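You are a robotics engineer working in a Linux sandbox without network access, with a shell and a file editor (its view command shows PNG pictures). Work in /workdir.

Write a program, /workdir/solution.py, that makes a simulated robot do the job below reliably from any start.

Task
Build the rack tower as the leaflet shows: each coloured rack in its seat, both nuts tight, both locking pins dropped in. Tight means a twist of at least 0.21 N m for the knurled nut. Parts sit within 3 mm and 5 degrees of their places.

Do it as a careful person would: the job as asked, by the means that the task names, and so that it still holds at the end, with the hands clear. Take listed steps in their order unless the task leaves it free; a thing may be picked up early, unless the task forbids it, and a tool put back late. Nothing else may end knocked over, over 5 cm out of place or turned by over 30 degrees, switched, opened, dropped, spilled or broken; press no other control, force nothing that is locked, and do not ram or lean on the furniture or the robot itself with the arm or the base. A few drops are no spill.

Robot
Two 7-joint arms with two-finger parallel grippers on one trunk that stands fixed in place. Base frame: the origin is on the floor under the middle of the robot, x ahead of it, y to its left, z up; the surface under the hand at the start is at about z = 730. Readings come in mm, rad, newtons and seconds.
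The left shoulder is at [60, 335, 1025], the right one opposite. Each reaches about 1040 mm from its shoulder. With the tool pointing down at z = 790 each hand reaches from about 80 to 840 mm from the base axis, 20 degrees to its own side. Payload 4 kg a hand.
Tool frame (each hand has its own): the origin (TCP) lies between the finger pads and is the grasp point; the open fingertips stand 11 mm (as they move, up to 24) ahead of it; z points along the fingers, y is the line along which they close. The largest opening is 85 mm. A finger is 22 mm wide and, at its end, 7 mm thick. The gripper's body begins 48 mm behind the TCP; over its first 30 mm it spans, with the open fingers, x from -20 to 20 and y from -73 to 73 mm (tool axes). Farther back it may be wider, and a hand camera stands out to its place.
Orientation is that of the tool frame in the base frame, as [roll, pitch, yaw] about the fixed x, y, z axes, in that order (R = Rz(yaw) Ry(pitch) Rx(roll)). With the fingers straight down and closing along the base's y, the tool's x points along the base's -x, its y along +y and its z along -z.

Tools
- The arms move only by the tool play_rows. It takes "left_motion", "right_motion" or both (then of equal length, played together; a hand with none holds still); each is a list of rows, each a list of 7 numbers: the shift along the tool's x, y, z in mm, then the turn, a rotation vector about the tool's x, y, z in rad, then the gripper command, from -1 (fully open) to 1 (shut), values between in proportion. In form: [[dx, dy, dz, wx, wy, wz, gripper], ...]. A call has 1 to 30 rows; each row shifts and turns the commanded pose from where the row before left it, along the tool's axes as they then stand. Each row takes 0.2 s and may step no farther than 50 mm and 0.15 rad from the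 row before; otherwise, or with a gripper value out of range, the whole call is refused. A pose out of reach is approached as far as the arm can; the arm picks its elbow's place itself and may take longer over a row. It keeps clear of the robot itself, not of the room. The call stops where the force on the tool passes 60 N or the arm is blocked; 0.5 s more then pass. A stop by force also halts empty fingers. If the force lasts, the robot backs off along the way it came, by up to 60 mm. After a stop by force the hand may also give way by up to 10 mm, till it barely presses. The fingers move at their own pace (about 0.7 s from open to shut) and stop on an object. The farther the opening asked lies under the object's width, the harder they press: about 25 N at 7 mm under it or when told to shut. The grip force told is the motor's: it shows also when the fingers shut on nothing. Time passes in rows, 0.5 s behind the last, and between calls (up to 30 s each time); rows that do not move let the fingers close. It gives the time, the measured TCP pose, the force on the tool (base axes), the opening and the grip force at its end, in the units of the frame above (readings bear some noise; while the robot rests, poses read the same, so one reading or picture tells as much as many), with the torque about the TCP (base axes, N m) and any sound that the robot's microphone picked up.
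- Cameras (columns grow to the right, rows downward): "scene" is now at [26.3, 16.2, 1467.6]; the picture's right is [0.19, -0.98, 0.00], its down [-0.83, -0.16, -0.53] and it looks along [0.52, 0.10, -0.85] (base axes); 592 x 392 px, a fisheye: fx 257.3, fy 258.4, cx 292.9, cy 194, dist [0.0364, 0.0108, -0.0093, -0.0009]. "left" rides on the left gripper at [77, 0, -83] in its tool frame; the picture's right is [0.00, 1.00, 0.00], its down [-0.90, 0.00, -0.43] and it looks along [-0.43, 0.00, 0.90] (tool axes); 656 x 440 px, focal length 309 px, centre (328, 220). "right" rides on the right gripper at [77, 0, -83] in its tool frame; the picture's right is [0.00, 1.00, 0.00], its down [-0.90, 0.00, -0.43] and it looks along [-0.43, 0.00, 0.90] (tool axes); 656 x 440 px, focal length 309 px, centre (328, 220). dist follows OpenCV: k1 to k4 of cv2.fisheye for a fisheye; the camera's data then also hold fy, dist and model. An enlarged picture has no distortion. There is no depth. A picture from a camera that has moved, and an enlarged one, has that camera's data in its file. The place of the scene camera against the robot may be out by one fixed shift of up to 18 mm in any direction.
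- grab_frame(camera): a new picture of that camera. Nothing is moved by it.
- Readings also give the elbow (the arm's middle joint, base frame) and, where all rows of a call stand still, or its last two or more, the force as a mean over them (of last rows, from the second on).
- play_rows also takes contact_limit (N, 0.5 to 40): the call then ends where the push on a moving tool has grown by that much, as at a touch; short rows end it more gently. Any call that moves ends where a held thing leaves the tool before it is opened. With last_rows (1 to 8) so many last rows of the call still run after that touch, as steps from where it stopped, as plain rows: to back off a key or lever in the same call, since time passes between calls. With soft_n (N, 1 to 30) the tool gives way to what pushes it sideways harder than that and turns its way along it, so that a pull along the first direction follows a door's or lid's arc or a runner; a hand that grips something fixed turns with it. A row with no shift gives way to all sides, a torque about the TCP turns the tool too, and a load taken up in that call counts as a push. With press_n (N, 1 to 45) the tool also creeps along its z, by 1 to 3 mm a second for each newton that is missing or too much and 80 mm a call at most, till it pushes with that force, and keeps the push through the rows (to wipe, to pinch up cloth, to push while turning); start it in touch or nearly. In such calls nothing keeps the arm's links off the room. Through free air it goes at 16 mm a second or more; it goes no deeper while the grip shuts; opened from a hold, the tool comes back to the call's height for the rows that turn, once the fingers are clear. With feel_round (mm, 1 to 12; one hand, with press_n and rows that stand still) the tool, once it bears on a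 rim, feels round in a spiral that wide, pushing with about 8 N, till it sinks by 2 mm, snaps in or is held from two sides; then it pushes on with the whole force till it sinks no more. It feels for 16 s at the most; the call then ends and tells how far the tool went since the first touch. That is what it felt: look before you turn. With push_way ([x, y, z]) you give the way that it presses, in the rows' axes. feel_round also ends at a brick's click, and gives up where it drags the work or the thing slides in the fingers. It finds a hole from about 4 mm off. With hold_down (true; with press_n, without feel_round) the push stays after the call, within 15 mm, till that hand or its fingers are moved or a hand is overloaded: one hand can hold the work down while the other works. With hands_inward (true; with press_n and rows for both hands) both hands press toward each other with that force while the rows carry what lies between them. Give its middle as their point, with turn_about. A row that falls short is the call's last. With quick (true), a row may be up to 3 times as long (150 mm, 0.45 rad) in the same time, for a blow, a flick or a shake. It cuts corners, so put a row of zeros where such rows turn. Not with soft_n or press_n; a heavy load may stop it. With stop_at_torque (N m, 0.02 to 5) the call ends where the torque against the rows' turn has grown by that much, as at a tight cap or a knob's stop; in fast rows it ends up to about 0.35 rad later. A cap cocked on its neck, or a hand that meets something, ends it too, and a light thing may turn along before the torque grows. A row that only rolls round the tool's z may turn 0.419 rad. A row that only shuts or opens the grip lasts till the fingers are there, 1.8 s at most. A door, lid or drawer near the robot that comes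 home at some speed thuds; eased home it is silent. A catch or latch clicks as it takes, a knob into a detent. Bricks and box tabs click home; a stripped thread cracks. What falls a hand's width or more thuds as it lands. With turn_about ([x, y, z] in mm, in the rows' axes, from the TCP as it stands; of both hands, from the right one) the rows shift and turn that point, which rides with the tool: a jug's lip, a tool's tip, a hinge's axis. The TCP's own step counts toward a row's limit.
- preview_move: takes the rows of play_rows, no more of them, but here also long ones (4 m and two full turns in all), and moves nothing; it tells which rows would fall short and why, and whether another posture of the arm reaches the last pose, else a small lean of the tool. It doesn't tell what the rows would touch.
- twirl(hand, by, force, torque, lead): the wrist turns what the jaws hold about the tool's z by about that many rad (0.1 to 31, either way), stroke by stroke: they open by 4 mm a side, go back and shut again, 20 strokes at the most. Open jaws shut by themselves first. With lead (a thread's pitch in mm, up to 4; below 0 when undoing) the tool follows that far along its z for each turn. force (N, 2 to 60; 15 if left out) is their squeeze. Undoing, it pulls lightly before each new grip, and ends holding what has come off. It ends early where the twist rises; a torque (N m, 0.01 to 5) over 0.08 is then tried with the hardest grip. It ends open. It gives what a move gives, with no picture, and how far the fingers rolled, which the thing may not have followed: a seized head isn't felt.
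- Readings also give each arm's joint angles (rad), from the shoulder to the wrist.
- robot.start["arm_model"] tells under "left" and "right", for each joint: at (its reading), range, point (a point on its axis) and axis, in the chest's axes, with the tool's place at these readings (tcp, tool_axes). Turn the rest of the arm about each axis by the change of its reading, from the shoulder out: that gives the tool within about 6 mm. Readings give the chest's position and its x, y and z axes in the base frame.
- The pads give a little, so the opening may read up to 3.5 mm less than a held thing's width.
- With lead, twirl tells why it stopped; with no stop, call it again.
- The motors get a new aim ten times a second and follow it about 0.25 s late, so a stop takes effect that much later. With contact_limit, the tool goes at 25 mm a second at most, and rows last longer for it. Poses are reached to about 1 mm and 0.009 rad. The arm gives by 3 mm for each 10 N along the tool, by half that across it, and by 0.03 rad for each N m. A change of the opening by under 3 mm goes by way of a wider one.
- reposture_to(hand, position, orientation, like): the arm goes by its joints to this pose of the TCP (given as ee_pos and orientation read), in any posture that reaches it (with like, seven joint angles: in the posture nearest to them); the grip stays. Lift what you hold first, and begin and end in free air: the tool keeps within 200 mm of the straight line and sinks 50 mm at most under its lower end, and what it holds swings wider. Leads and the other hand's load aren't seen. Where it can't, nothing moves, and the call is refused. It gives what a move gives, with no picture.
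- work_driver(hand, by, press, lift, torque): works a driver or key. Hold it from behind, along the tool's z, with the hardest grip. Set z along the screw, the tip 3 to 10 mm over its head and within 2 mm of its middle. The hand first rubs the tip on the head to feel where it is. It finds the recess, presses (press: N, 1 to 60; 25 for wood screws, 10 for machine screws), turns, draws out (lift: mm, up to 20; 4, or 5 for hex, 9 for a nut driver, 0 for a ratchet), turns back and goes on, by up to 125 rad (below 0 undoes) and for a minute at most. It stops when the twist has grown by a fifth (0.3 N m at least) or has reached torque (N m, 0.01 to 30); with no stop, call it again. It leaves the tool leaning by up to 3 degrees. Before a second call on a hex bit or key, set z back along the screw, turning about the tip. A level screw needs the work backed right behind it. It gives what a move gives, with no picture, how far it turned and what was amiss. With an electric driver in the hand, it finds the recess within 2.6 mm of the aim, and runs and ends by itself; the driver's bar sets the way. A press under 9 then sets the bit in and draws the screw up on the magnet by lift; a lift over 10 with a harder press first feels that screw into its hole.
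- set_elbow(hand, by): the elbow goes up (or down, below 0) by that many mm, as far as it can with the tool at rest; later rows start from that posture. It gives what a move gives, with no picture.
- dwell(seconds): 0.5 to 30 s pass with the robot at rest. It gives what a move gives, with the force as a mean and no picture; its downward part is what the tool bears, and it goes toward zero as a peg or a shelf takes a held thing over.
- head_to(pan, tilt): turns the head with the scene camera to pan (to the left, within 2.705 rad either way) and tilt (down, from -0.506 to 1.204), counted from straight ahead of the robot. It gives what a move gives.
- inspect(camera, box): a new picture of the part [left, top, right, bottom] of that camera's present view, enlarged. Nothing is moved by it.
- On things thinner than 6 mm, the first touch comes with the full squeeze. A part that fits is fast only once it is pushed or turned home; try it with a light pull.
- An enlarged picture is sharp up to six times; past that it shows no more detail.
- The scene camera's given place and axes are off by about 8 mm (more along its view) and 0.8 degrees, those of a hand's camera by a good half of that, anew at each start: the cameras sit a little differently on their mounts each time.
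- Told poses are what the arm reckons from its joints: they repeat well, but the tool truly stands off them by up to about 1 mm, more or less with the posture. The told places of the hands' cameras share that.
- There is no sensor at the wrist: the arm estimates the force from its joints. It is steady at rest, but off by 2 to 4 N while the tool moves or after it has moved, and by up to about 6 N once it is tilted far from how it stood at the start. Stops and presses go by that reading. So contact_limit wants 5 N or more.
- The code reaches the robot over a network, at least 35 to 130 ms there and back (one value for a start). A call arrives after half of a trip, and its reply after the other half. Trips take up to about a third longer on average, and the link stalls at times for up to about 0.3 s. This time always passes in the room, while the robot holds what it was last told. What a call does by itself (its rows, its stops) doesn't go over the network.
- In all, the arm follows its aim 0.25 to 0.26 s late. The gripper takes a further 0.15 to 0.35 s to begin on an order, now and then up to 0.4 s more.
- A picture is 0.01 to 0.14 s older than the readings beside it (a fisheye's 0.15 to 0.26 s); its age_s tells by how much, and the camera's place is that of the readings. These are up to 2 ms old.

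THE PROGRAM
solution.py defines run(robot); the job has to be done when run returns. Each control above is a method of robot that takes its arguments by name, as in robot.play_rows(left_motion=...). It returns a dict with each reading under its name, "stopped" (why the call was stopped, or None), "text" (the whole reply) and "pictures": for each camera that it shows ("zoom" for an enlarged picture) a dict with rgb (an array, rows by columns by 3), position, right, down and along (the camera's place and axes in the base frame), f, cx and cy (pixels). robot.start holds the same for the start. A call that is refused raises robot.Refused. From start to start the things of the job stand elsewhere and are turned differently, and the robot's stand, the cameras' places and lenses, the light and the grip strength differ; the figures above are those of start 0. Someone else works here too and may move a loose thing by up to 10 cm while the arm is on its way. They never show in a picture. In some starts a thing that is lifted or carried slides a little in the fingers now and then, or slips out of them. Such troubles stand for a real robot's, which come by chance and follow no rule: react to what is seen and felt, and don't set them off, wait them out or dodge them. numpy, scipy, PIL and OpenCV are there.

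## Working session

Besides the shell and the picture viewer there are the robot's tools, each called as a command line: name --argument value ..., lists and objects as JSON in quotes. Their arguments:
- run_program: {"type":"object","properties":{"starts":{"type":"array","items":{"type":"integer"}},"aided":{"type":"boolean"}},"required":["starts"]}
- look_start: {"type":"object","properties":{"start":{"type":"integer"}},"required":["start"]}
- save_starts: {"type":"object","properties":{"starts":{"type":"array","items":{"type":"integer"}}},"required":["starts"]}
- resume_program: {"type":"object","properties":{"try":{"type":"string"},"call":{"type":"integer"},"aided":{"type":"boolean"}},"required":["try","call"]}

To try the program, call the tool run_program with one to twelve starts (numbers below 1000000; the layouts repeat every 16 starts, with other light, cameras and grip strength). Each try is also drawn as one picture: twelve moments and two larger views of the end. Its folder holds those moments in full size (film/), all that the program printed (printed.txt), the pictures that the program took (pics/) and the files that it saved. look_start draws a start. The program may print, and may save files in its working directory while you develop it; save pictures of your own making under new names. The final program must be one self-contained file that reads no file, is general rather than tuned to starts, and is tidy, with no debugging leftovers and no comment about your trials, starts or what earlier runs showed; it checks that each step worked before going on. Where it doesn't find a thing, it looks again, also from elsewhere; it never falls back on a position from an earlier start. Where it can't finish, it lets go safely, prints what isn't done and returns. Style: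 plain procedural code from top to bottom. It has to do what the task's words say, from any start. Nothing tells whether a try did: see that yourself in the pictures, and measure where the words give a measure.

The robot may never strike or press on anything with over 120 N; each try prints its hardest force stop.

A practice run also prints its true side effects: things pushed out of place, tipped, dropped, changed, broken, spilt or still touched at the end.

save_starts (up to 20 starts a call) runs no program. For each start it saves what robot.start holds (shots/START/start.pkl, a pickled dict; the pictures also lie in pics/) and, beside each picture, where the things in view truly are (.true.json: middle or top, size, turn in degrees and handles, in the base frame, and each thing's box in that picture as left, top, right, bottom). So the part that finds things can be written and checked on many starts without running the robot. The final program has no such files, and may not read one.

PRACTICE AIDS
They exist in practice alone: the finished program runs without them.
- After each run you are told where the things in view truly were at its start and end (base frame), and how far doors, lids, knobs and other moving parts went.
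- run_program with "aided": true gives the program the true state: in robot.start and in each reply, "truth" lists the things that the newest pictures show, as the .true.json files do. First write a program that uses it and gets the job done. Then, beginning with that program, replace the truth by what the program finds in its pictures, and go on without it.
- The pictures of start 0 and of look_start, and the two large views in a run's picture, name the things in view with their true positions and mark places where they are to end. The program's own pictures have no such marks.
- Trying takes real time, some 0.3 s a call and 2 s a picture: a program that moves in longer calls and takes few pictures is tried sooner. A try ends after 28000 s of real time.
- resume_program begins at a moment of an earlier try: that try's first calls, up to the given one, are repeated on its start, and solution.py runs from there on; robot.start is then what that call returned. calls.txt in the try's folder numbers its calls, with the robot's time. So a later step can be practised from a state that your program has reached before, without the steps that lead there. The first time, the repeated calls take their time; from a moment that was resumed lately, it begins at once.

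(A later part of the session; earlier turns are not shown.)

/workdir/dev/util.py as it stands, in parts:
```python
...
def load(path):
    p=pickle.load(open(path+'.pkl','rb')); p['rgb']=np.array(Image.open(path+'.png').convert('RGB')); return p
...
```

View /workdir/runs/024_start203/film.png

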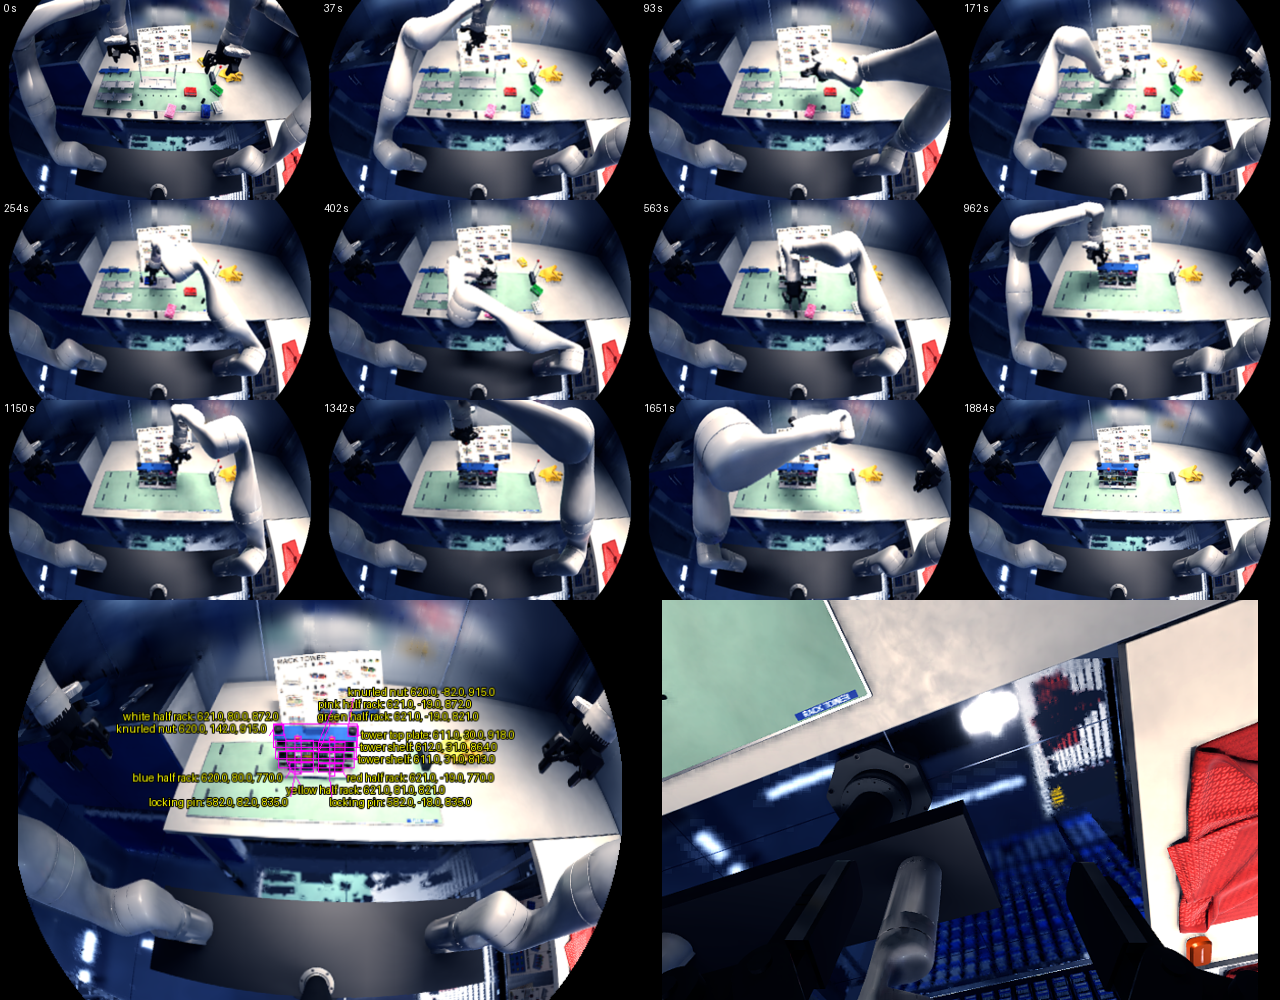

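```bash
cd /workdir; python3 - <<'E'
import glob,json,re,numpy as np
from PIL import Image, ImageDraw
r='runs/024_start203'
C=[l.split() for l in open(r+'/calls.txt')]; G=[(int(c[0]),c[1]) for c in C if c[3]=='grab_frame']
F=sorted(glob.glob(r+'/pics/*.png'),key=lambda f:int(f.split('/')[-1].split('_')[0]))[3:]
print(len(G),len(F),F[-1],open(F[-1][:-4]+'.json').read()[:400])
sel=[(g,f) for g,f in zip(G,F) if g[0]>567]
print([(g[1],f[-9:-4].strip('_')[0],np.round(json.load(open(f[:-4]+'.json'))['position']).astype(int).tolist()) for g,f in sel][:100])
im=Image.new('RGB',(1640,880))
for i,(g,f) in enumerate(sel[:20]):
    t=Image.open(f).convert('RGB').resize((328,220)); ImageDraw.Draw(t).text((3,3),g[1],fill=(255,255,0)); im.paste(t,(328*(i%5),220*(i//5)))
im.save('view/a.png')
E
```

```text
205 205 runs/024_start203/pics/1098_left.png {"position": [607.7, -57.8, 1104.9], "right": [-0.9893, 0.1458, 0.0006], "down": [0.1406, 0.9529, 0.269], "along": [0.0386, 0.2661, -0.9632], "f": 308.6, "cx": 328.0, "cy": 220.0, "age_s": 0.119}
[('1271.3', 'r', [733, -386, 1108]), ('1274.2', 'r', [709, -375, 1080]), ('1277.9', 'r', [768, -279, 1059]), ('1282.9', 'r', [757, -478, 1058]), ('1286.7', 'r', [596, -367, 1062]), ('1291.8', 'r', [674, -379, 1108]), ('1302.8', 'r', [613, 80, 1219]), ('1304.7', 'r', [616, 85, 1217]), ('1310.0', 'r', [615, 81, 1218]), ('1312.2', 'r', [620, 85, 1216]), ('1322.1', 'r', [611, 82, 1219]), ('1324.2', 'r', [613, 87, 1218]), ('1329.8', 'r', [617, 82, 1216]), ('1332.0', 'r', [621, 87, 1219]), ('1334.0', 'r', [621, 85, 1216]), ('1339.6', 'r', [608, 80, 1219]), ('1341.6', 'r', [614, 84, 1219]), ('1347.1', 'r', [612, 81, 1218]), ('1349.1', 'r', [616, 86, 1217]), ('1369.9', 'r', [598, 18, 1115]), ('1374.2', 'r', [600, 117, 1106]), ('1379.9', 'r', [692, -21, 1106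]), ('1385.1', 'r', [647, -520, 1035]), ('1389.6', 'r', [649, -375, 1080]), ('1393.5', 'r', [712, -279, 1060]), ('1398.6', 'r', [698, -478, 1059]), ('1403.0', 'r', [537, -367, 1062]), ('1420.0', 'r', [710, -351, 1109]), ('1431.2', 'r', [594, 111, 1215]), ('1433.2', 'r', [593, 113, 1218]), ('1438.8', 'r', [592, 111, 1217]), ('1440.8', 'r', [594, 115, 1217]), ('1450.8', 'r', [590, 108, 1218]), ('1452.8', 'r', [591, 113, 1218]), ('1458.4', 'r', [591, 112, 1217]), ('1460.5', 'r', [594, 118, 1216]), ('1466.2', 'r', [590, 106, 1218]), ('1468.2', 'r', [591, 110, 1220]), ('1473.7', 'r', [591, 109, 1218]), ('1475.7', 'r', [593, 115, 1221]), ('1477.8', 'r', [592, 116, 1218]), ('1499.4', 'r', [597, 17, 1119]), ('1503.8', 'r', [601, 118, 1106]), ('1509.5', 'r', [692, -21, 1106]), ('1519.3', 'r', [628, -522, 1014]), ('1525.4', 'r', [708, -376, 1079]), ('1529.8', 'r', [770, -279, 1058]), ('1534.8', 'r', [757, -479, 1060]), ('1539.5', 'r', [596, -368, 1062]), ('1558.3', 'r', [852, -211, 939]), ('1569.3', 'r', [778, -281, 1080]), ('1573.0', 'r', [820, -244, 1075]), ('1577.0', 'r', [826, -313, 1074]), ('1580.8', 'r', [721, -286, 1075]), ('1600.2', 'r', [702, -291, 908]), ('1611.9', 'r', [616, -294, 880]), ('1633.5', 'l', [336, -295, 864]), ('1648.2', 'l', [552, 50, 1214]), ('1650.1', 'l', [556, 53, 1216]), ('1655.5', 'l', [553, 51, 1216]), ('1657.5', 'l', [557, 55, 1215]), ('1673.6', 'l', [596, 43, 1116]), ('1677.7', 'l', [687, 88, 1104]), ('1683.3', 'l', [607, -57, 1105]), ('1684.6', 'l', [607, -57, 1105]), ('1689.2', 'l', [547, 98, 1140]), ('1692.6', 'l', [623, 98, 1139]), ('1703.1', 'r', [825, -398, 932]), ('1715.2', 'r', [463, 34, 906]), ('1725.8', 'r', [460, 131, 864]), ('1737.0', 'r', [551, -49, 1217]), ('1739.0', 'r', [556, -46, 1216]), ('1744.4', 'r', [553, -48, 1216]), ('1746.5',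 'r', [556, -44, 1216]), ('1755.5', 'r', [550, -50, 1215]), ('1757.5', 'r', [554, -47, 1216]), ('1763.1', 'r', [553, -48, 1216]), ('1765.3', 'r', [560, -41, 1216]), ('1770.5', 'r', [549, -53, 1215]), ('1772.5', 'r', [551, -48, 1214]), ('1781.4', 'r', [552, -49, 1215]), ('1783.5', 'r', [555, -44, 1216]), ('1802.8', 'r', [598, 17, 1118]), ('1807.3', 'r', [600, 117, 1106]), ('1812.9', 'r', [692, -21, 1106]), ('1823.4', 'l', [456, 118, 888]), ('1835.4', 'l', [524, -54, 1203]), ('1837.5', 'l', [526, -48, 1211]), ('1840.2', 'l', [527, -48, 1208]), ('1845.7', 'l', [524, -53, 1205]), ('1847.7', 'l', [528, -48, 1210]), ('1849.8', 'l', [530, -46, 1208]), ('1865.8', 'l', [597, 44, 1116]), ('1869.8', 'l', [686, 88, 1104]), ('1875.4', 'l', [608, -58, 1105]), ('1876.6', 'l', [608, -58, 1105])]
```

View /workdir/view/a.png

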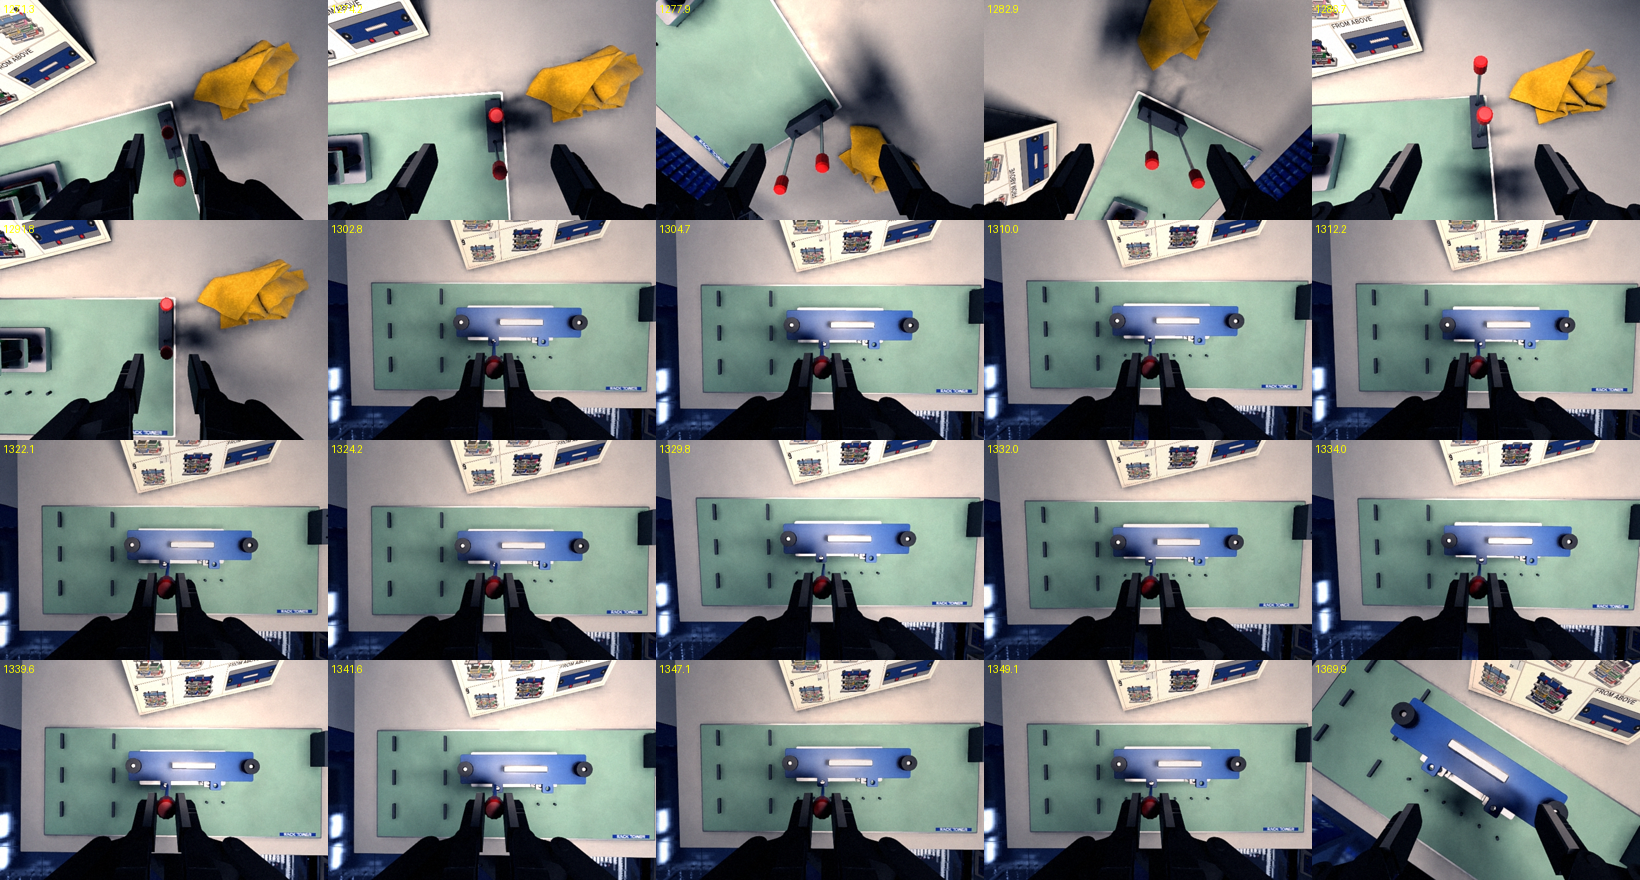

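```bash
cd /workdir; md5sum solution.py /tmp/final1.py; ls runs | tail -8; nproc; wc -l solution.py
```

```text
9d8c3fe7b54e75f7812a36f69bd7c2ba  solution.py
9d8c3fe7b54e75f7812a36f69bd7c2ba  /tmp/final1.py
023_start137
023_start139
024_start200
024_start201
024_start202
024_start203
024_start204
024_start205
2
2019 solution.py
```

```bash
cd /workdir; ls src; grep -n "^def " src/*.py | awk -F: '{print $1": "$3}' | cut -c1-140
```

```text
a_head.py
b_shapes.py
c_vision.py
d_arms.py
e_find.py
f_plan.py
g_move.py
h_job.py
src/a_head.py: def frame(place=(0, 0, 0), axes=np.eye(3))
src/a_head.py: def shift(x=0.0, y=0.0, z=0.0)
src/a_head.py: def turn(axis, angle)
src/a_head.py: def small(step)
src/a_head.py: def rotation_vector(axes)
src/a_head.py: def step_of(pose)
src/a_head.py: def place_of(pose, points)
src/a_head.py: def apart(a, b)
src/a_head.py: def lean_of(pose)
src/a_head.py: def slanted(pose)
src/a_head.py: def yaw_of(pose)
src/b_shapes.py: def box(x, y, z)
src/b_shapes.py: def cylinder(x, y, radius, z)
src/b_shapes.py: def line(a, b, pitch)
src/b_shapes.py: def circle(x, y, z, radius, count)
src/b_shapes.py: def rectangle(x, y, z, pitch=4)
src/b_shapes.py: def surface(solids, pitch)
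src/b_shapes.py: def make_model(solids, marks=(), paint=None, plain=0)
src/b_shapes.py: def finger_tip(opening)
src/b_shapes.py: def gripper_solids(opening, margin=0.0)
src/b_shapes.py: def plate(thickness, solids, marks, handle)
src/c_vision.py: def solids_at(placed)
src/c_vision.py: def crossings(points, ends, table)
src/c_vision.py: def hidden(points, eye, table)
src/c_vision.py: def distances(points, table)
src/c_vision.py: def heights_over(spots, table, ground)
src/c_vision.py: def make_view(picture, hand, tool, opening)
src/c_vision.py: def pixels(view, points)
src/c_vision.py: def project(view, points)
src/c_vision.py: def in_picture(view, uv, border=3)
src/c_vision.py: def sample(image, uv)
src/c_vision.py: def outline(model, eye)
src/c_vision.py: def seen_edges(model, pose, view, others)
src/c_vision.py: def edge_profiles(view, uv, normal, offsets, dark)
src/c_vision.py: def match_edges(model, pose, view, others, reach)
src/c_vision.py: def solve(matches, relation, x, sigma, noise)
src/c_vision.py: def support(model, pose, views, others)
src/c_vision.py: def fit(model, pose, views, others, sigma, reaches, pivot=None, x=np.zeros(6))
src/d_arms.py: def shoulder(hand)
src/d_arms.py: def pointing(place, bearing, lean=0.0)
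src/d_arms.py: def tool_at(hand, joints)
src/d_arms.py: def turns(axis, angles)
src/d_arms.py: def three_joints(axes, sign)
src/d_arms.py: def postures(hand, tools, near=None)
src/d_arms.py: def within_reach(hand, tool)
src/d_arms.py: def posture(hand, tool, near=None)
src/e_find.py: def tumbled(kind, *tilts)
src/e_find.py: def open_part(view)
src/e_find.py: def plan_maps(views, z, area)
src/e_find.py: def stencil(model, pose, height)
src/e_find.py: def candidates(kind, views, area, count, spectra, ground=None)
src/e_find.py: def around(pose, reach)
src/e_find.py: def base_in(view, guess)
src/e_find.py: def showing(views, point, count)
src/e_find.py: def find_base(views)
src/e_find.py: def calibrate(views, base)
src/e_find.py: def tone_at(points, views, others)
src/e_find.py: def tone_of(model, pose, views, others)
src/e_find.py: def likeness(tones, name)
src/e_find.py: def at_rest(model, pose, others)
src/e_find.py: def settled(model, pose, views, others, reaches)
src/e_find.py: def collar_down(pose, views, others)
src/e_find.py: def best_fit(model, starts, views, others, sigma, reaches)
src/e_find.py: def edge_on(pose, view)
src/e_find.py: def refine(kind, pose, views, others)
src/e_find.py: def side_up(pose, views, others)
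src/e_find.py: def colour_patches(view, colour)
src/e_find.py: def on_table(points, board)
src/e_find.py: def painted(views, patches, points, blur)
src/e_find.py: def cover_patches(views, patches, tries, spreads)
src/e_find.py: def fallen_rack(colour, views, others)
src/e_find.py: def clashes(kind, pose, others)
src/e_find.py: def plausible(kind, pose, views, others, colours)
src/e_find.py: def doubtful(kind, pose)
src/e_find.py: def find_things(wanted, colours, views, others, area=AREA, fallen=False)
src/f_plan.py: def cells(points)
src/f_plan.py: def relief(others)
src/f_plan.py: def clearance(poses, points, heights)
src/f_plan.py: def gripper_skin(*openings)
src/f_plan.py: def raised(tool, rise)
src/f_plan.py: def tool_costs(hand, tools, openings, rises, maps)
src/f_plan.py: def grips(cost, width, gap, bearings, leans, low, inset=10.0, offsets=(0,), rolls=(0,), axes=UPRIGHT)
src/f_plan.py: def tipped(height, axis, degrees)
src/f_plan.py: def from_behind(square_grips, rolls)
src/f_plan.py: def takings(kind, pose, maps, failed=())
src/f_plan.py: def best_put(hand, kind, goal, grip, maps, near=None)
src/f_plan.py: def best_move(kind, options, goal, maps, bound=np.inf)
src/f_plan.py: def free_spots(kind, lie, yaws, board, maps)
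src/f_plan.py: def plan_move(kind, pose, goal, board, maps, failed, later=None)
src/f_plan.py: def leaflet_steps()
src/f_plan.py: def seat_goal(kind, place, base)
src/g_move.py: def tool_of(job, hand)
src/g_move.py: def joints_of(job, hand)
src/g_move.py: def width_of(job, hand)
src/g_move.py: def scene(job, without=None)
src/g_move.py: def rows_through(job, hand, poses)
src/g_move.py: def play(job, hand, rows, **options)
src/g_move.py: def move(job, hand, *poses, **options)
src/g_move.py: def set_fingers(job, hand, opening)
src/g_move.py: def route(job, hand, goal)
src/g_move.py: def change_posture(job, hand, goal)
src/g_move.py: def travel(job, hand, goal)
src/g_move.py: def parking(hand)
src/g_move.py: def park(job, hand)
src/g_move.py: def look(job, hand)
src/g_move.py: def corrected(job, view)
src/g_move.py: def look_at(job, hand, target, wishes)
src/h_job.py: def middle_of(thing)
src/h_job.py: def loose(job)
src/h_job.py: def missing(job)
src/h_job.py: def missing_colours(job)
src/h_job.py: def new_thing(kind, pose, share, fallen)
src/h_job.py: def forget(job, thing)
src/h_job.py: def miscoloured(job, thing, views)
src/h_job.py: def named_racks(job, racks, views)
src/h_job.py: def take_stock(job, views, area=AREA, fallen=False)
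src/h_job.py: def sweep(job, hand, wish=(None, 24, 410))
src/h_job.py: def look_around(job, hand, place, fallen=False)
src/h_job.py: def look_everywhere(job)
src/h_job.py: def nearest_hand(place)
src/h_job.py: def first_survey(job)
src/h_job.py: def clear_doubts(job)
src/h_job.py: def measure_base(job, views)
src/h_job.py: def follow_base(job, hand, goal)
src/h_job.py: def find_fallen(job, hand, thing, place)
src/h_job.py: def holding(job)
src/h_job.py: def held_pose(job)
src/h_job.py: def track(job, thing, view)
src/h_job.py: def let_go(job, rise)
src/h_job.py: def take(job, thing, plan)
src/h_job.py: def meeting(job, grip)
src/h_job.py: def hand_over(job, goal)
src/h_job.py: def in_hand(job, view)
src/h_job.py: def seat_error(job, goal, view)
src/h_job.py: def note_sag(job)
src/h_job.py: def line_up(job, goal)
src/h_job.py: def height_left(job, aim)
src/h_job.py: def lower(job, aim, feel)
src/h_job.py: def screw_down(job, aim)
src/h_job.py: def put(job, goal)
src/h_job.py: def put_back(job)
src/h_job.py: def sits(thing, goal)
src/h_job.py: def check_seat(job, hand, thing, goal, slipped)
src/h_job.py: def carry(job, thing, plan)
src/h_job.py: def plan_for(job, thing, goal, later=None)
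src/h_job.py: def make_room(job, things)
src/h_job.py: def free_up(job, thing)
src/h_job.py: def build(job, kind, name, place)
src/h_job.py: def run(robot)
```

```bash
cd /workdir; sed -n '/^def holding/,$p' src/h_job.py
```

```text
def holding(job):
    return width_of(job, job.held["hand"]) > 0.6 * job.held["grip"]["width"]


def held_pose(job):
    return tool_of(job, job.held["hand"]) @ job.held["pose"]


def track(job, thing, view):
    """A loose thing's pose as a close view shows it, and its support."""
    model, others = MODELS[thing["kind"]], scene(job, thing)
    pose = settled(model, thing["pose"], [view], others, (6, 4, 3, 2, 1.5, 1)[2 * int(slanted(thing["pose"])):])
    if thing["kind"] in ROUND:
        pose = pose @ turn("z", -yaw_of(inv(thing["pose"]) @ pose))
    share = support(model, pose, [view], others)[0] * (not miscoloured(job, thing, [view]))
    return (collar_down(pose, [view], others) if thing["kind"] == "nut" else pose), share


def let_go(job, rise):
    """Open the fingers a little and draw them up and away."""
    hand = job.held["hand"]
    set_fingers(job, hand, min(max(job.held["grip"]["width"], width_of(job, hand)) + RELEASE, 85))
    job.held["thing"].update(pose=held_pose(job), state="loose")
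    job.held = None
    tool = tool_of(job, hand)
    move(job, hand, shift(z=25) @ tool, within_reach(hand, shift(z=max(rise, 50)) @ tool))


def take(job, thing, plan):
    """Look closely at a thing, grip it and lift it clear. Gives whether the hand has closed on it."""
    hand, grip, kind = plan["hand"], plan["grip"], thing["kind"]
    thing["pose"], tool = plan["pose"], plan["pose"] @ grip["pose"]
    doubts = sum(norm(failed[:3, 3] - tool[:3, 3]) < 40 for _, failed in job.failed)
    job.failed.append((hand, tool))
    job.opening[hand] = grip["opening"]
    if not travel(job, hand, within_reach(hand, raised(tool, HOVER))):
        return False
    pose, share = track(job, thing, look(job, hand))
    enough = 0.33 if doubtful(kind, pose) else 0.41 if kind in ROUND or slanted(pose) else 0.5
    if share > max(enough - 0.08 * doubts, 0.3):
        distance, angle = apart(pose, thing["pose"])
        thing["pose"], tool = pose, pose @ grip["pose"]
        if distance > 6 or angle > 0.15:
            job.failed.pop()
            return False
        move(job, hand, raised(tool, LIFT), tool, contact_limit=12)
        if apart(tool_of(job, hand), tool)[0] < 3:
            set_fingers(job, hand, 0)
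            width, taken = width_of(job, hand), tool_of(job, hand)
            if -5 < width - grip["width"] < (12 if grip["cost"] >= ROUGH else 2.5) and width > 2:
                lift = max(LIFT, 15 - clearance([pose], MODELS[kind]["skin"], relief(scene(job, thing))[0])[0])
                gripped = small(step_of(inv(taken) @ tool) * (1, 0, 1, 0, 1, 0)) @ inv(grip["pose"])
                job.held = {"thing": thing, "hand": hand, "grip": grip, "width": width, "taken": taken, "lift": lift,
                            "gripped": gripped, "pose": gripped}
                thing["state"] = "held"
                move(job, hand, shift(z=lift) @ taken)
                return True
            set_fingers(job, hand, grip["opening"])
        move(job, hand, raised(tool_of(job, hand), HOVER))
    forget(job, thing)
    if doubts % 3 == 2:
        look_everywhere(job)
    if kind in missing(job):
        look_around(job, hand, middle_of(thing), thing["fallen"])
    return False


def meeting(job, grip):
    """The pose in which the hand that holds a plate best offers it to the other hand's grip."""
    hand, heights = job.held["hand"], relief(scene(job))[3]
    offers = np.array([pointing((430, y, z), rad(bearing * SIDE[hand]), rad(90)) @ spin
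                       for y, z, bearing, spin in product((0, 80, -80), (1040, 1100), (-90, -70), SPINS)])
    plates = offers @ job.held["pose"]
    takes = plates @ grip["pose"]
    costs = postures(hand, offers)[1] + 10 * np.maximum(takes[:, 2, 2], 0)
    costs += postures(OTHER[hand], takes)[1] + postures(OTHER[hand], takes @ shift(z=-2 * HOVER))[1]
    body, skin = gripper_skin(85)[1], MODELS[job.held["thing"]["kind"]]["skin"]
    for poses, points in ((offers, body), (takes, body), (plates, skin)):
        costs += 20 * (clearance(poses, points, heights) < 25)
    return offers[costs.argmin()]


def hand_over(job, goal):
    """Pass a plate that is held from behind to the other hand, which takes its handle. Gives whether it did."""
    held, kind = job.held, job.held["thing"]["kind"]
    giver, taker, grip = held["hand"], OTHER[held["hand"]], GRIPS[kind][0]
    held["pose"], job.opening[taker] = held["grip"]["squared"], grip["opening"]
    if not (travel(job, giver, meeting(job, grip)) and holding(job)):
        return False
    if not travel(job, taker, held_pose(job) @ grip["pose"] @ shift(z=-2 * HOVER)):
        return False
    move(job, taker, held_pose(job) @ grip["pose"] @ shift(z=-HOVER))
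    tool = tool_of(job, giver)
    starts = [tool @ shift(z=slide) @ turn("y", swing) @ held["pose"]
              for slide, swing in product((0, 6), np.arange(-3, 4) * 0.1)]
    pose, share = best_fit(MODELS[kind], starts, [look(job, taker)], [(gripper_solids(width_of(job, giver)), tool)],
                           (3, 3, 3, 0.04, 0.04, 0.04), (6, 4, 3, 2, 1.5))
    tool = (pose if share > 0.4 else held_pose(job)) @ grip["pose"]
    move(job, taker, tool @ shift(z=-LIFT), tool, contact_limit=12)
    if apart(tool_of(job, taker), tool)[0] < 5:
        set_fingers(job, taker, 0)
    passed = -2.5 < width_of(job, taker) - grip["width"] < 3.5
    leaver, opening = (giver, held["grip"]["opening"]) if passed else (taker, grip["opening"])
    set_fingers(job, leaver, opening)
    move(job, leaver, tool_of(job, leaver) @ shift(z=-2 * HOVER))
    if passed:
        held.update(hand=taker, grip=grip, width=width_of(job, taker), taken=goal["pose"] @ grip["pose"], lift=LIFT,
                    gripped=inv(grip["pose"]), pose=inv(grip["pose"]))
    return passed


def in_hand(job, view):
    """The held thing's pose in the tool frame, and its support. The odder a slide, the more plainly it has to show."""
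    kind, tool = job.held["thing"]["kind"], view["tool"]
    model, before = HELD_MODELS[kind], tool @ job.held["gripped"]
    up = raised(tool, 1)[:3, 3] - tool[:3, 3]
    pads = frame(place_of(tool, (0, 0, 14)), np.column_stack([np.cross(tool[:3, 1], up), tool[:3, 1], up]))
    tilts = (0,) if kind in ("pin", "nut") else (0, -0.06, 0.06)

    def fitted(across, down, tilt):
        start = pads @ small((across, 0, -down, 0, tilt, 0)) @ inv(pads) @ before
        sigma = (0.3, 0.1, 0.3, 0.005 if kind == "pin" else 0.002, 0.006 if len(tilts) > 1 else 1e-4, 0.002)
        pose = fit(model, start, [view], [], sigma, (3, 2, 1.5, 1, 1), pads)
        x, _, z, _, angle, _ = step_of(inv(pads) @ pose @ inv(before) @ pads)
        share = support(model, pose, [view], [])[0]
        oddness = 0.025 * abs(x) + 0.006 * abs(z) + 0.03 * max(z, 0) + min(abs(angle), 0.3)
        return share - oddness, inv(tool) @ pose, share

    best = fitted(0, 0, 0)
    for enough, acrosses, downs, factors in ((0.75, (0, -2.5, 2.5), (0, 3.5, 7, 11), (1,)),
                                             (0.45, (0, -6, 6), (0, 7, 14, 19), (1, 3, 5)),
                                             (0.3, (0, -4, 4), (0, 5), range(6, 17))):
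        if best[2] < enough:
            starts = product(acrosses, downs, {factor * tilt for factor in factors for tilt in tilts})
            slid = max((fitted(*start) for start in starts), key=lambda entry: entry[0])
            best = slid if slid[0] > best[0] + 0.03 else best
    return best[1:]


# ------------------------------------------------------------------ putting

# How far short of its seat a part may stop and still be on its way in.
SLACK = {"spacer": 15, "rack": 12, "shelf": 12, "top plate": 12, "nut": 11, "pin": 20}
# The thread's pitch, and the twist in N m that the nuts are given.
PITCH, TIGHT = 1.25, 0.32
# The tip of a held pin hardly shows its offset toward the camera, so after a miss these offsets are tried in turn.
PIN_OFFSETS = (0, 3, -3, 6, -6, 0, 0)


def seat_error(job, goal, view):
    """The shift that brings a goal onto its seat as a view shows the plate or the base that has it."""
    kind = job.held["thing"]["kind"]
    plates = [thing for thing in job.things if thing["state"] == "built" and thing["kind"] in PLATES]
    carrier = plates[-1] if plates and kind in ("rack", "pin") else None
    model, guess, meant = ((MODELS[carrier["kind"]], carrier["pose"], carrier["goal"]["pose"]) if carrier else
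                           (MODELS["base"], job.base, job.base))
    others = [entry for entry in scene(job) if entry[1] is not guess or entry[0] is not model["solids"]]
    others.append((MODELS[kind]["solids"], held_pose(job)))
    pose = fit(model, guess, [view], others, (0.25, 0.25, 0.05, 1e-4, 1e-4, 1e-3 if carrier else 1e-4), (2, 1.5, 1))
    seat = place_of(pose @ inv(meant), goal["pose"][:3, 3])
    return shift(*(seat - goal["pose"][:3, 3])[:2])


def note_sag(job):
    """A rack that has slid through the fingers hangs by its caps, which are narrower than its block."""
    held, tool = job.held, tool_of(job, job.held["hand"])
    if held["thing"]["kind"] == "rack" and held["width"] > 49 > width_of(job, held["hand"]):
        held["pose"] = held["gripped"] = inv(raised(tool, 20)) @ tool @ held["gripped"]
        held["width"] = width_of(job, held["hand"])


def line_up(job, goal):
    """Hold the thing over its goal, checked by the camera. Gives the pose that it is to be let go in, or None."""
    held = job.held
    hand, kind = held["hand"], held["thing"]["kind"]
    middle, error = MODELS[kind]["middle"], UPRIGHT
    cost, planned = best_put(hand, kind, goal, held["grip"], relief(scene(job)), tool_of(job, hand))
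    for looks in range(5):
        if not holding(job) or not np.isfinite(cost):
            return None
        note_sag(job)
        aim, width = error @ planned, width_of(job, hand)
        rise = goal["rise"] + (place_of(goal["pose"], middle) - place_of(aim, middle))[2]
        above = shift(z=rise) @ aim @ inv(held["pose"])
        distance, angle = apart(tool_of(job, hand), above)
        if move(job, hand, above) if distance < 12 and angle < 0.15 else not travel(job, hand, above):
            return None
        if looks > 2 or looks and distance < 3 and angle < 0.04 and width_of(job, hand) > width - 3:
            return aim
        note_sag(job)
        view = look(job, hand)
        held["pose"] = in_hand(job, view)[0]
        if goal["seat"]:
            error = seat_error(job, goal, view)
    return None


def height_left(job, aim):
    """How far the held thing still is above its aim."""
    middle = MODELS[job.held["thing"]["kind"]]["middle"]
    return (place_of(held_pose(job), middle) - place_of(aim, middle))[2]


def lower(job, aim, feel):
    """Lower the held thing to its aim, or till it touches; with feel it seeks its way on. Gives the height left."""
    hand, kind = job.held["hand"], job.held["thing"]["kind"]
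    move(job, hand, shift(z=-2) @ aim @ inv(job.held["pose"]), contact_limit=10)
    job.jolted |= height_left(job, aim) > (3 if kind == "rack" else SLACK[kind])
    if holding(job) and height_left(job, aim) > SLACK[kind] and feel:
        play(job, hand, [[0.0] * 6 + [1]] * 2, press_n=12, feel_round=4, push_way=(-tool_of(job, hand)[2, :3]).tolist())
        if holding(job) and height_left(job, aim) > SLACK[kind]:
            move(job, hand, shift(z=-2 - height_left(job, aim)) @ tool_of(job, hand), contact_limit=10)
    return height_left(job, aim)


def screw_down(job, aim):
    """Turn the held nut down its rod. Gives whether it got tight on the plate; if not, it is turned off again."""
    hand, rolled = job.held["hand"], 0
    for _ in range(10):
        job.now = job.robot.twirl(hand=hand, by=min(31, 60 - rolled), lead=PITCH, torque=TIGHT)
        rolled += job.now["fingers rolled"]
        if job.now["stopped"] or rolled > 58:
            break
    if "twist" in str(job.now["stopped"]) and (rolled > 26 or height_left(job, aim) < 2):
        return True
    for _ in range(6):
        if width_of(job, hand) > job.held["width"] + 3 and height_left(job, aim) < SLACK["nut"]:
            job.now = job.robot.twirl(hand=hand, by=-31, lead=-PITCH)
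    set_fingers(job, hand, 0)
    return False


def put(job, goal):
    """Bring the held thing onto its goal, and let go of it there. Gives whether it got that far."""
    hand, kind = job.held["hand"], job.held["thing"]["kind"]
    for attempt in range(len(PIN_OFFSETS) - 1 if kind == "pin" and goal["seat"] else 4):
        aim = line_up(job, goal)
        if aim is None:
            return False
        above = tool_of(job, hand)
        left = lower(job, aim, goal["seat"] and kind not in ("pin", "rack"))
        if not holding(job):
            return False
        if left < (3 if kind == "rack" and not attempt else SLACK[kind]):
            if kind != "nut" or not goal["seat"] or screw_down(job, aim):
                let_go(job, 0 if kind == "pin" else above[2, 3] - tool_of(job, hand)[2, 3])
                return True
        if move(job, hand, above):
            return False
        if kind == "pin":
            nudge = turn("y", (PIN_OFFSETS[attempt + 1] - PIN_OFFSETS[attempt]) / 170)
            job.held["pose"] = job.held["gripped"] = nudge @ job.held["gripped"]
    return False


def put_back(job):
    """Set the held thing down where it was taken from."""
    hand, taken = job.held["hand"], job.held["taken"]
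    for _ in range(2):
        if holding(job) and not travel(job, hand, shift(z=job.held["lift"] + 10) @ taken):
            move(job, hand, shift(z=30) @ tool_of(job, hand))
    if holding(job):
        tool = tool_of(job, hand)
        move(job, hand, shift(z=taken[2, 3] - tool[2, 3]) @ tool, contact_limit=10)
    if holding(job):
        let_go(job, HOVER)


def sits(thing, goal):
    """Whether a thing is in a seat, as closely as the pictures tell."""
    off = middle_of(thing) - middle_of(dict(thing, pose=goal["pose"]))
    return (norm(off[:2]) < 4.5 and off[2] < 3
            and min(apart(thing["pose"], goal["pose"] @ same)[1] for same in SYMMETRIES[thing["kind"]]) < 0.14)


def check_seat(job, hand, thing, goal, slipped):
    """Find out where a thing is that has left the hand over its seat."""
    model, others, left = MODELS[thing["kind"]], scene(job, thing), thing["pose"]
    target = place_of(goal["pose"], model["middle"] * (1, 1, 1.8 if thing["kind"] == "pin" else 1))
    views, felt = [look(job, hand)], not slipped and sits(thing, goal)
    for wishes in ([], [(0, 35, 240), (50, 15, 240)]):
        views += look_at(job, hand, target, wishes)
        thing["pose"] = fit(model, goal["pose"], views, others, (1, 1, 0.1, 0.002, 0.002, 0.01), (4, 3, 2, 1.5, 1))
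        share = support(model, thing["pose"], views, others)[0]
        if felt and share > 0.6:
            return
    starts = [shift(z=z) @ goal["pose"] for z in np.arange(0, goal["rise"], 6)]
    higher, better = best_fit(model, starts, views, others, (2, 2, 3, 0.03, 0.03, 0.03), (4, 3, 2, 1.5, 1))
    if better > max(0.5, share + 0.1):
        thing.update(pose=higher, fallen=True)
    elif share < 0.45:
        follow_base(job, hand, goal)
        find_fallen(job, hand, thing, left[:3, 3])
        if not slipped and thing["kind"] in missing(job):
            job.things.append(thing)


def carry(job, thing, plan):
    """Try once to bring a thing to the goal of a plan. It ends with an empty hand."""
    if not take(job, thing, plan):
        return
    goal = plan["goal"]
    ready = "squared" not in plan["grip"] or hand_over(job, goal)
    hand = job.held["hand"]
    arrived = ready and put(job, goal)
    if not arrived:
        put_back(job)
    slipped = job.held is not None
    if slipped:
        thing.update(pose=held_pose(job), state="loose")
        job.held = None
        move(job, hand, within_reach(hand, shift(z=40) @ tool_of(job, hand)))
    elif not arrived:
        thing["pose"] = at_rest(MODELS[thing["kind"]], thing["pose"], scene(job, thing))
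    else:
        job.failed.pop()
    at_seat = goal["seat"] and (arrived or slipped and norm((middle_of(thing) - goal["pose"][:3, 3])[:2]) < 25)
    if goal["seat"] and (job.jolted or not arrived):
        follow_base(job, hand, goal)
    if arrived and (thing["kind"] == "nut" or not goal["seat"]):
        thing.update(pose=goal["pose"], tight=goal["seat"], fallen=doubtful(thing["kind"], goal["pose"]))
    elif at_seat:
        check_seat(job, hand, thing, goal, slipped)
    elif slipped:
        find_fallen(job, hand, thing, middle_of(thing))
    elif goal["seat"] and missing(job):
        look_around(job, hand, goal["pose"][:3, 3], fallen=True)


# ------------------------------------------------------------------ the job

def plan_for(job, thing, goal, later=None):
    """A plan that brings a thing toward its goal; with later, to a spot that is clear of those solids too.

    The pose of a slanted rack is known too roughly for a seat, so it is first set down.
    """
    others = scene(job, thing)
    if thing["kind"] == "rack" and slanted(thing["pose"]):
        later = later or job.fixed
    return plan_move(thing["kind"], thing["pose"], goal, job.board, relief(others), job.failed,
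                     later and relief(others + later))


def make_room(job, things):
    """Move those of the things that the tower would bury or put out of reach before their turn comes."""
    steps = leaflet_steps()
    tower = [(MODELS[kind]["solids"], job.base @ shift(*place)) for kind, _, place in steps]
    last = {name: index for index, (_, name, _) in enumerate(steps)}
    for thing in things:
        index = last[thing["name"]]
        later = relief(scene(job, thing) + tower[:index])
        if any(other is thing for other in job.things) and not takings(thing["kind"], thing["pose"], later):
            plan = plan_for(job, thing, seat_goal(thing["kind"], steps[index][2], job.base), tower[:index])
            if plan:
                carry(job, thing, plan)


def free_up(job, thing):
    """Move a loose neighbour that keeps the hands from a thing. Gives whether there was one."""
    def gap(other):
        return norm(middle_of(other) - middle_of(thing))

    for other in sorted((other for other in loose(job) if other is not thing and gap(other) < 220), key=gap):
        kind, place = next(step[::2] for step in leaflet_steps()[::-1] if step[1] == other["name"])
        without = [entry for entry in scene(job, thing) if entry[1] is not other["pose"]]
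        if takings(thing["kind"], thing["pose"], relief(without)):
            room = (np.array([cylinder(*middle_of(thing)[:2], 90, (TABLE_Z, TABLE_Z + 30))]), UPRIGHT)
            plan = plan_for(job, other, seat_goal(kind, place, job.base), [room])
            if plan:
                carry(job, other, plan)
                return True
    return False


def build(job, kind, name, place):
    """Bring a part to its seat, by way of a free spot if need be. Gives whether it is seen to sit there."""
    goal, searches = seat_goal(kind, place, job.base), job.searches
    for _ in range(14):
        make_room(job, [thing for thing in loose(job) if thing["fallen"] and thing["name"] != name])
        things = [thing for thing in loose(job) if thing["name"] == name]
        plans = [(plan, thing) for thing in things for plan in [plan_for(job, thing, goal)] if plan]
        if plans:
            plan, thing = min(plans, key=lambda entry: entry[0]["cost"] - 10 * entry[1]["fallen"])
            carry(job, thing, plan)
        elif not any(free_up(job, thing) for thing in things):
            if job.searches > searches + 2:
                return False
            for thing in things:
                forget(job, thing)
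                look_around(job, nearest_hand(middle_of(thing)), middle_of(thing))
            look_everywhere(job)
        for thing in loose(job):
            if thing["name"] == name and sits(thing, goal) and (kind != "nut" or thing.get("tight")):
                thing.update(state="built", goal=goal)
                return True
    return False


def run(robot):
    job = SimpleNamespace(robot=robot, now=robot.start, errors=dict.fromkeys(HANDS, (UPRIGHT, UPRIGHT)),
                          opening=dict.fromkeys(HANDS, 85), base=None, board=None, fixed=[UNKNOWN], things=[],
                          held=None, failed=[], searches=0, jolted=False)
    steps = leaflet_steps()
    try:
        if first_survey(job):
            clear_doubts(job)
            make_room(job, loose(job))
            while steps and build(job, *steps[0]):
                steps.pop(0)
    except robot.Refused as refusal:
        print("The robot refused a move:", refusal)
    with suppress(robot.Refused):
        if job.held:
            put_back(job)
        for hand in HANDS:
            park(job, hand)
    print("Not done: " + ", ".join(name for _, name, _ in steps) if steps else "The tower is built.")
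```

```bash
cd /workdir; cat runs/024_start203/printed.txt; ls runs/024_start203; ls runs/024_start203/pics | wc -l; tail -n +400 runs/024_start203/calls.txt | cut -c1-110 | head -150
```

```text
The tower is built.
calls.txt
film
film.png
pics
printed.txt
solution.py
416
400 667.6 s play_rows
401 668.7 s play_rows
402 669.0 s preview_move
403 674.5 s play_rows
404 675.6 s dwell
405 675.6 s grab_frame
406 675.9 s preview_move
407 680.1 s play_rows
408 681.1 s dwell
409 681.2 s grab_frame
410 681.4 s preview_move
411 683.9 s play_rows
412 684.9 s dwell
413 685.0 s grab_frame
414 685.2 s preview_move
415 688.9 s play_rows
416 690.0 s dwell
417 690.0 s grab_frame
418 690.2 s preview_move
419 692.9 s play_rows
420 693.9 s dwell
421 694.0 s grab_frame
422 703.1 s preview_move
423 705.8 s play_rows
424 706.8 s dwell
425 706.9 s grab_frame
426 707.1 s preview_move
427 708.8 s play_rows
428 709.9 s dwell
429 709.9 s grab_frame
430 710.1 s preview_move
431 711.7 s play_rows
432 712.8 s dwell
433 712.8 s grab_frame
434 713.0 s preview_move
435 715.0 s play_rows
436 716.0 s dwell
437 716.1 s grab_frame
438 716.3 s preview_move
439 718.0 s play_rows
440 719.0 s dwell
441 719.1 s grab_frame
442 719.3 s preview_move
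443 721.2 s play_rows
444 722.3 s dwell
445 722.3 s grab_frame
446 722.5 s preview_move
447 724.9 s play_rows
448 725.1 s preview_move
449 728.2 s play_rows
450 729.3 s dwell
451 729.3 s grab_frame
452 729.5 s preview_move
453 731.8 s play_rows
454 732.9 s dwell
455 732.9 s grab_frame
456 733.1 s preview_move
457 735.5 s play_rows
458 736.5 s dwell
459 736.6 s grab_frame
460 736.8 s preview_move
461 738.7 s play_rows
462 739.8 s dwell
463 739.8 s grab_frame
464 740.0 s preview_move
465 742.5 s play_rows
466 743.6 s dwell
467 743.7 s grab_frame
468 743.9 s preview_move
469 745.7 s play_rows
470 746.8 s dwell
471 746.8 s grab_frame
472 750.0 s preview_move
473 752.0 s play_rows
474 752.2 s preview_move
475 757.1 s play_rows
476 758.1 s dwell
477 758.2 s grab_frame
478 762.4 s play_rows
479 763.7 s play_rows
480 764.5 s play_rows
481 764.7 s preview_move
482 767.2 s play_rows
483 768.3 s dwell
484 768.3 s grab_frame
485 769.4 s play_rows
486 771.8 s play_rows
487 773.0 s play_rows
488 773.9 s play_rows
489 775.0 s dwell
490 775.0 s grab_frame
491 775.3 s preview_move
492 778.0 s play_rows
493 779.1 s dwell
494 779.2 s grab_frame
495 779.3 s preview_move
496 781.6 s play_rows
497 782.8 s dwell
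498 782.8 s grab_frame
499 783.9 s preview_move
500 789.9 s play_rows
501 791.0 s dwell
502 791.0 s grab_frame
503 794.4 s play_rows
504 795.5 s play_rows
505 796.3 s play_rows
506 796.5 s preview_move
507 799.7 s play_rows
508 800.7 s dwell
509 800.8 s grab_frame
510 801.6 s play_rows
511 803.1 s play_rows
512 820.5 s play_rows
513 889.7 s twirl
514 961.8 s twirl
515 1015.5 s twirl
516 1016.6 s play_rows
517 1017.6 s play_rows
518 1017.9 s preview_move
519 1021.2 s play_rows
520 1022.3 s dwell
521 1022.3 s grab_frame
522 1022.5 s preview_move
523 1025.0 s play_rows
524 1026.3 s dwell
525 1026.3 s grab_frame
526 1026.5 s preview_move
527 1030.9 s play_rows
528 1032.0 s dwell
529 1032.0 s grab_frame
530 1032.6 s preview_move
531 1036.6 s play_rows
532 1036.7 s preview_move
533 1043.0 s play_rows
534 1044.1 s dwell
535 1044.2 s grab_frame
536 1044.4 s preview_move
537 1046.9 s play_rows
538 1048.0 s dwell
539 1048.0 s grab_frame
540 1048.2 s preview_move
541 1050.8 s play_rows
542 1051.8 s dwell
543 1051.9 s grab_frame
544 1052.0 s preview_move
545 1055.9 s play_rows
546 1057.0 s dwell
547 1057.0 s grab_frame
548 1057.2 s preview_move
549 1060.0 s play_rows
```

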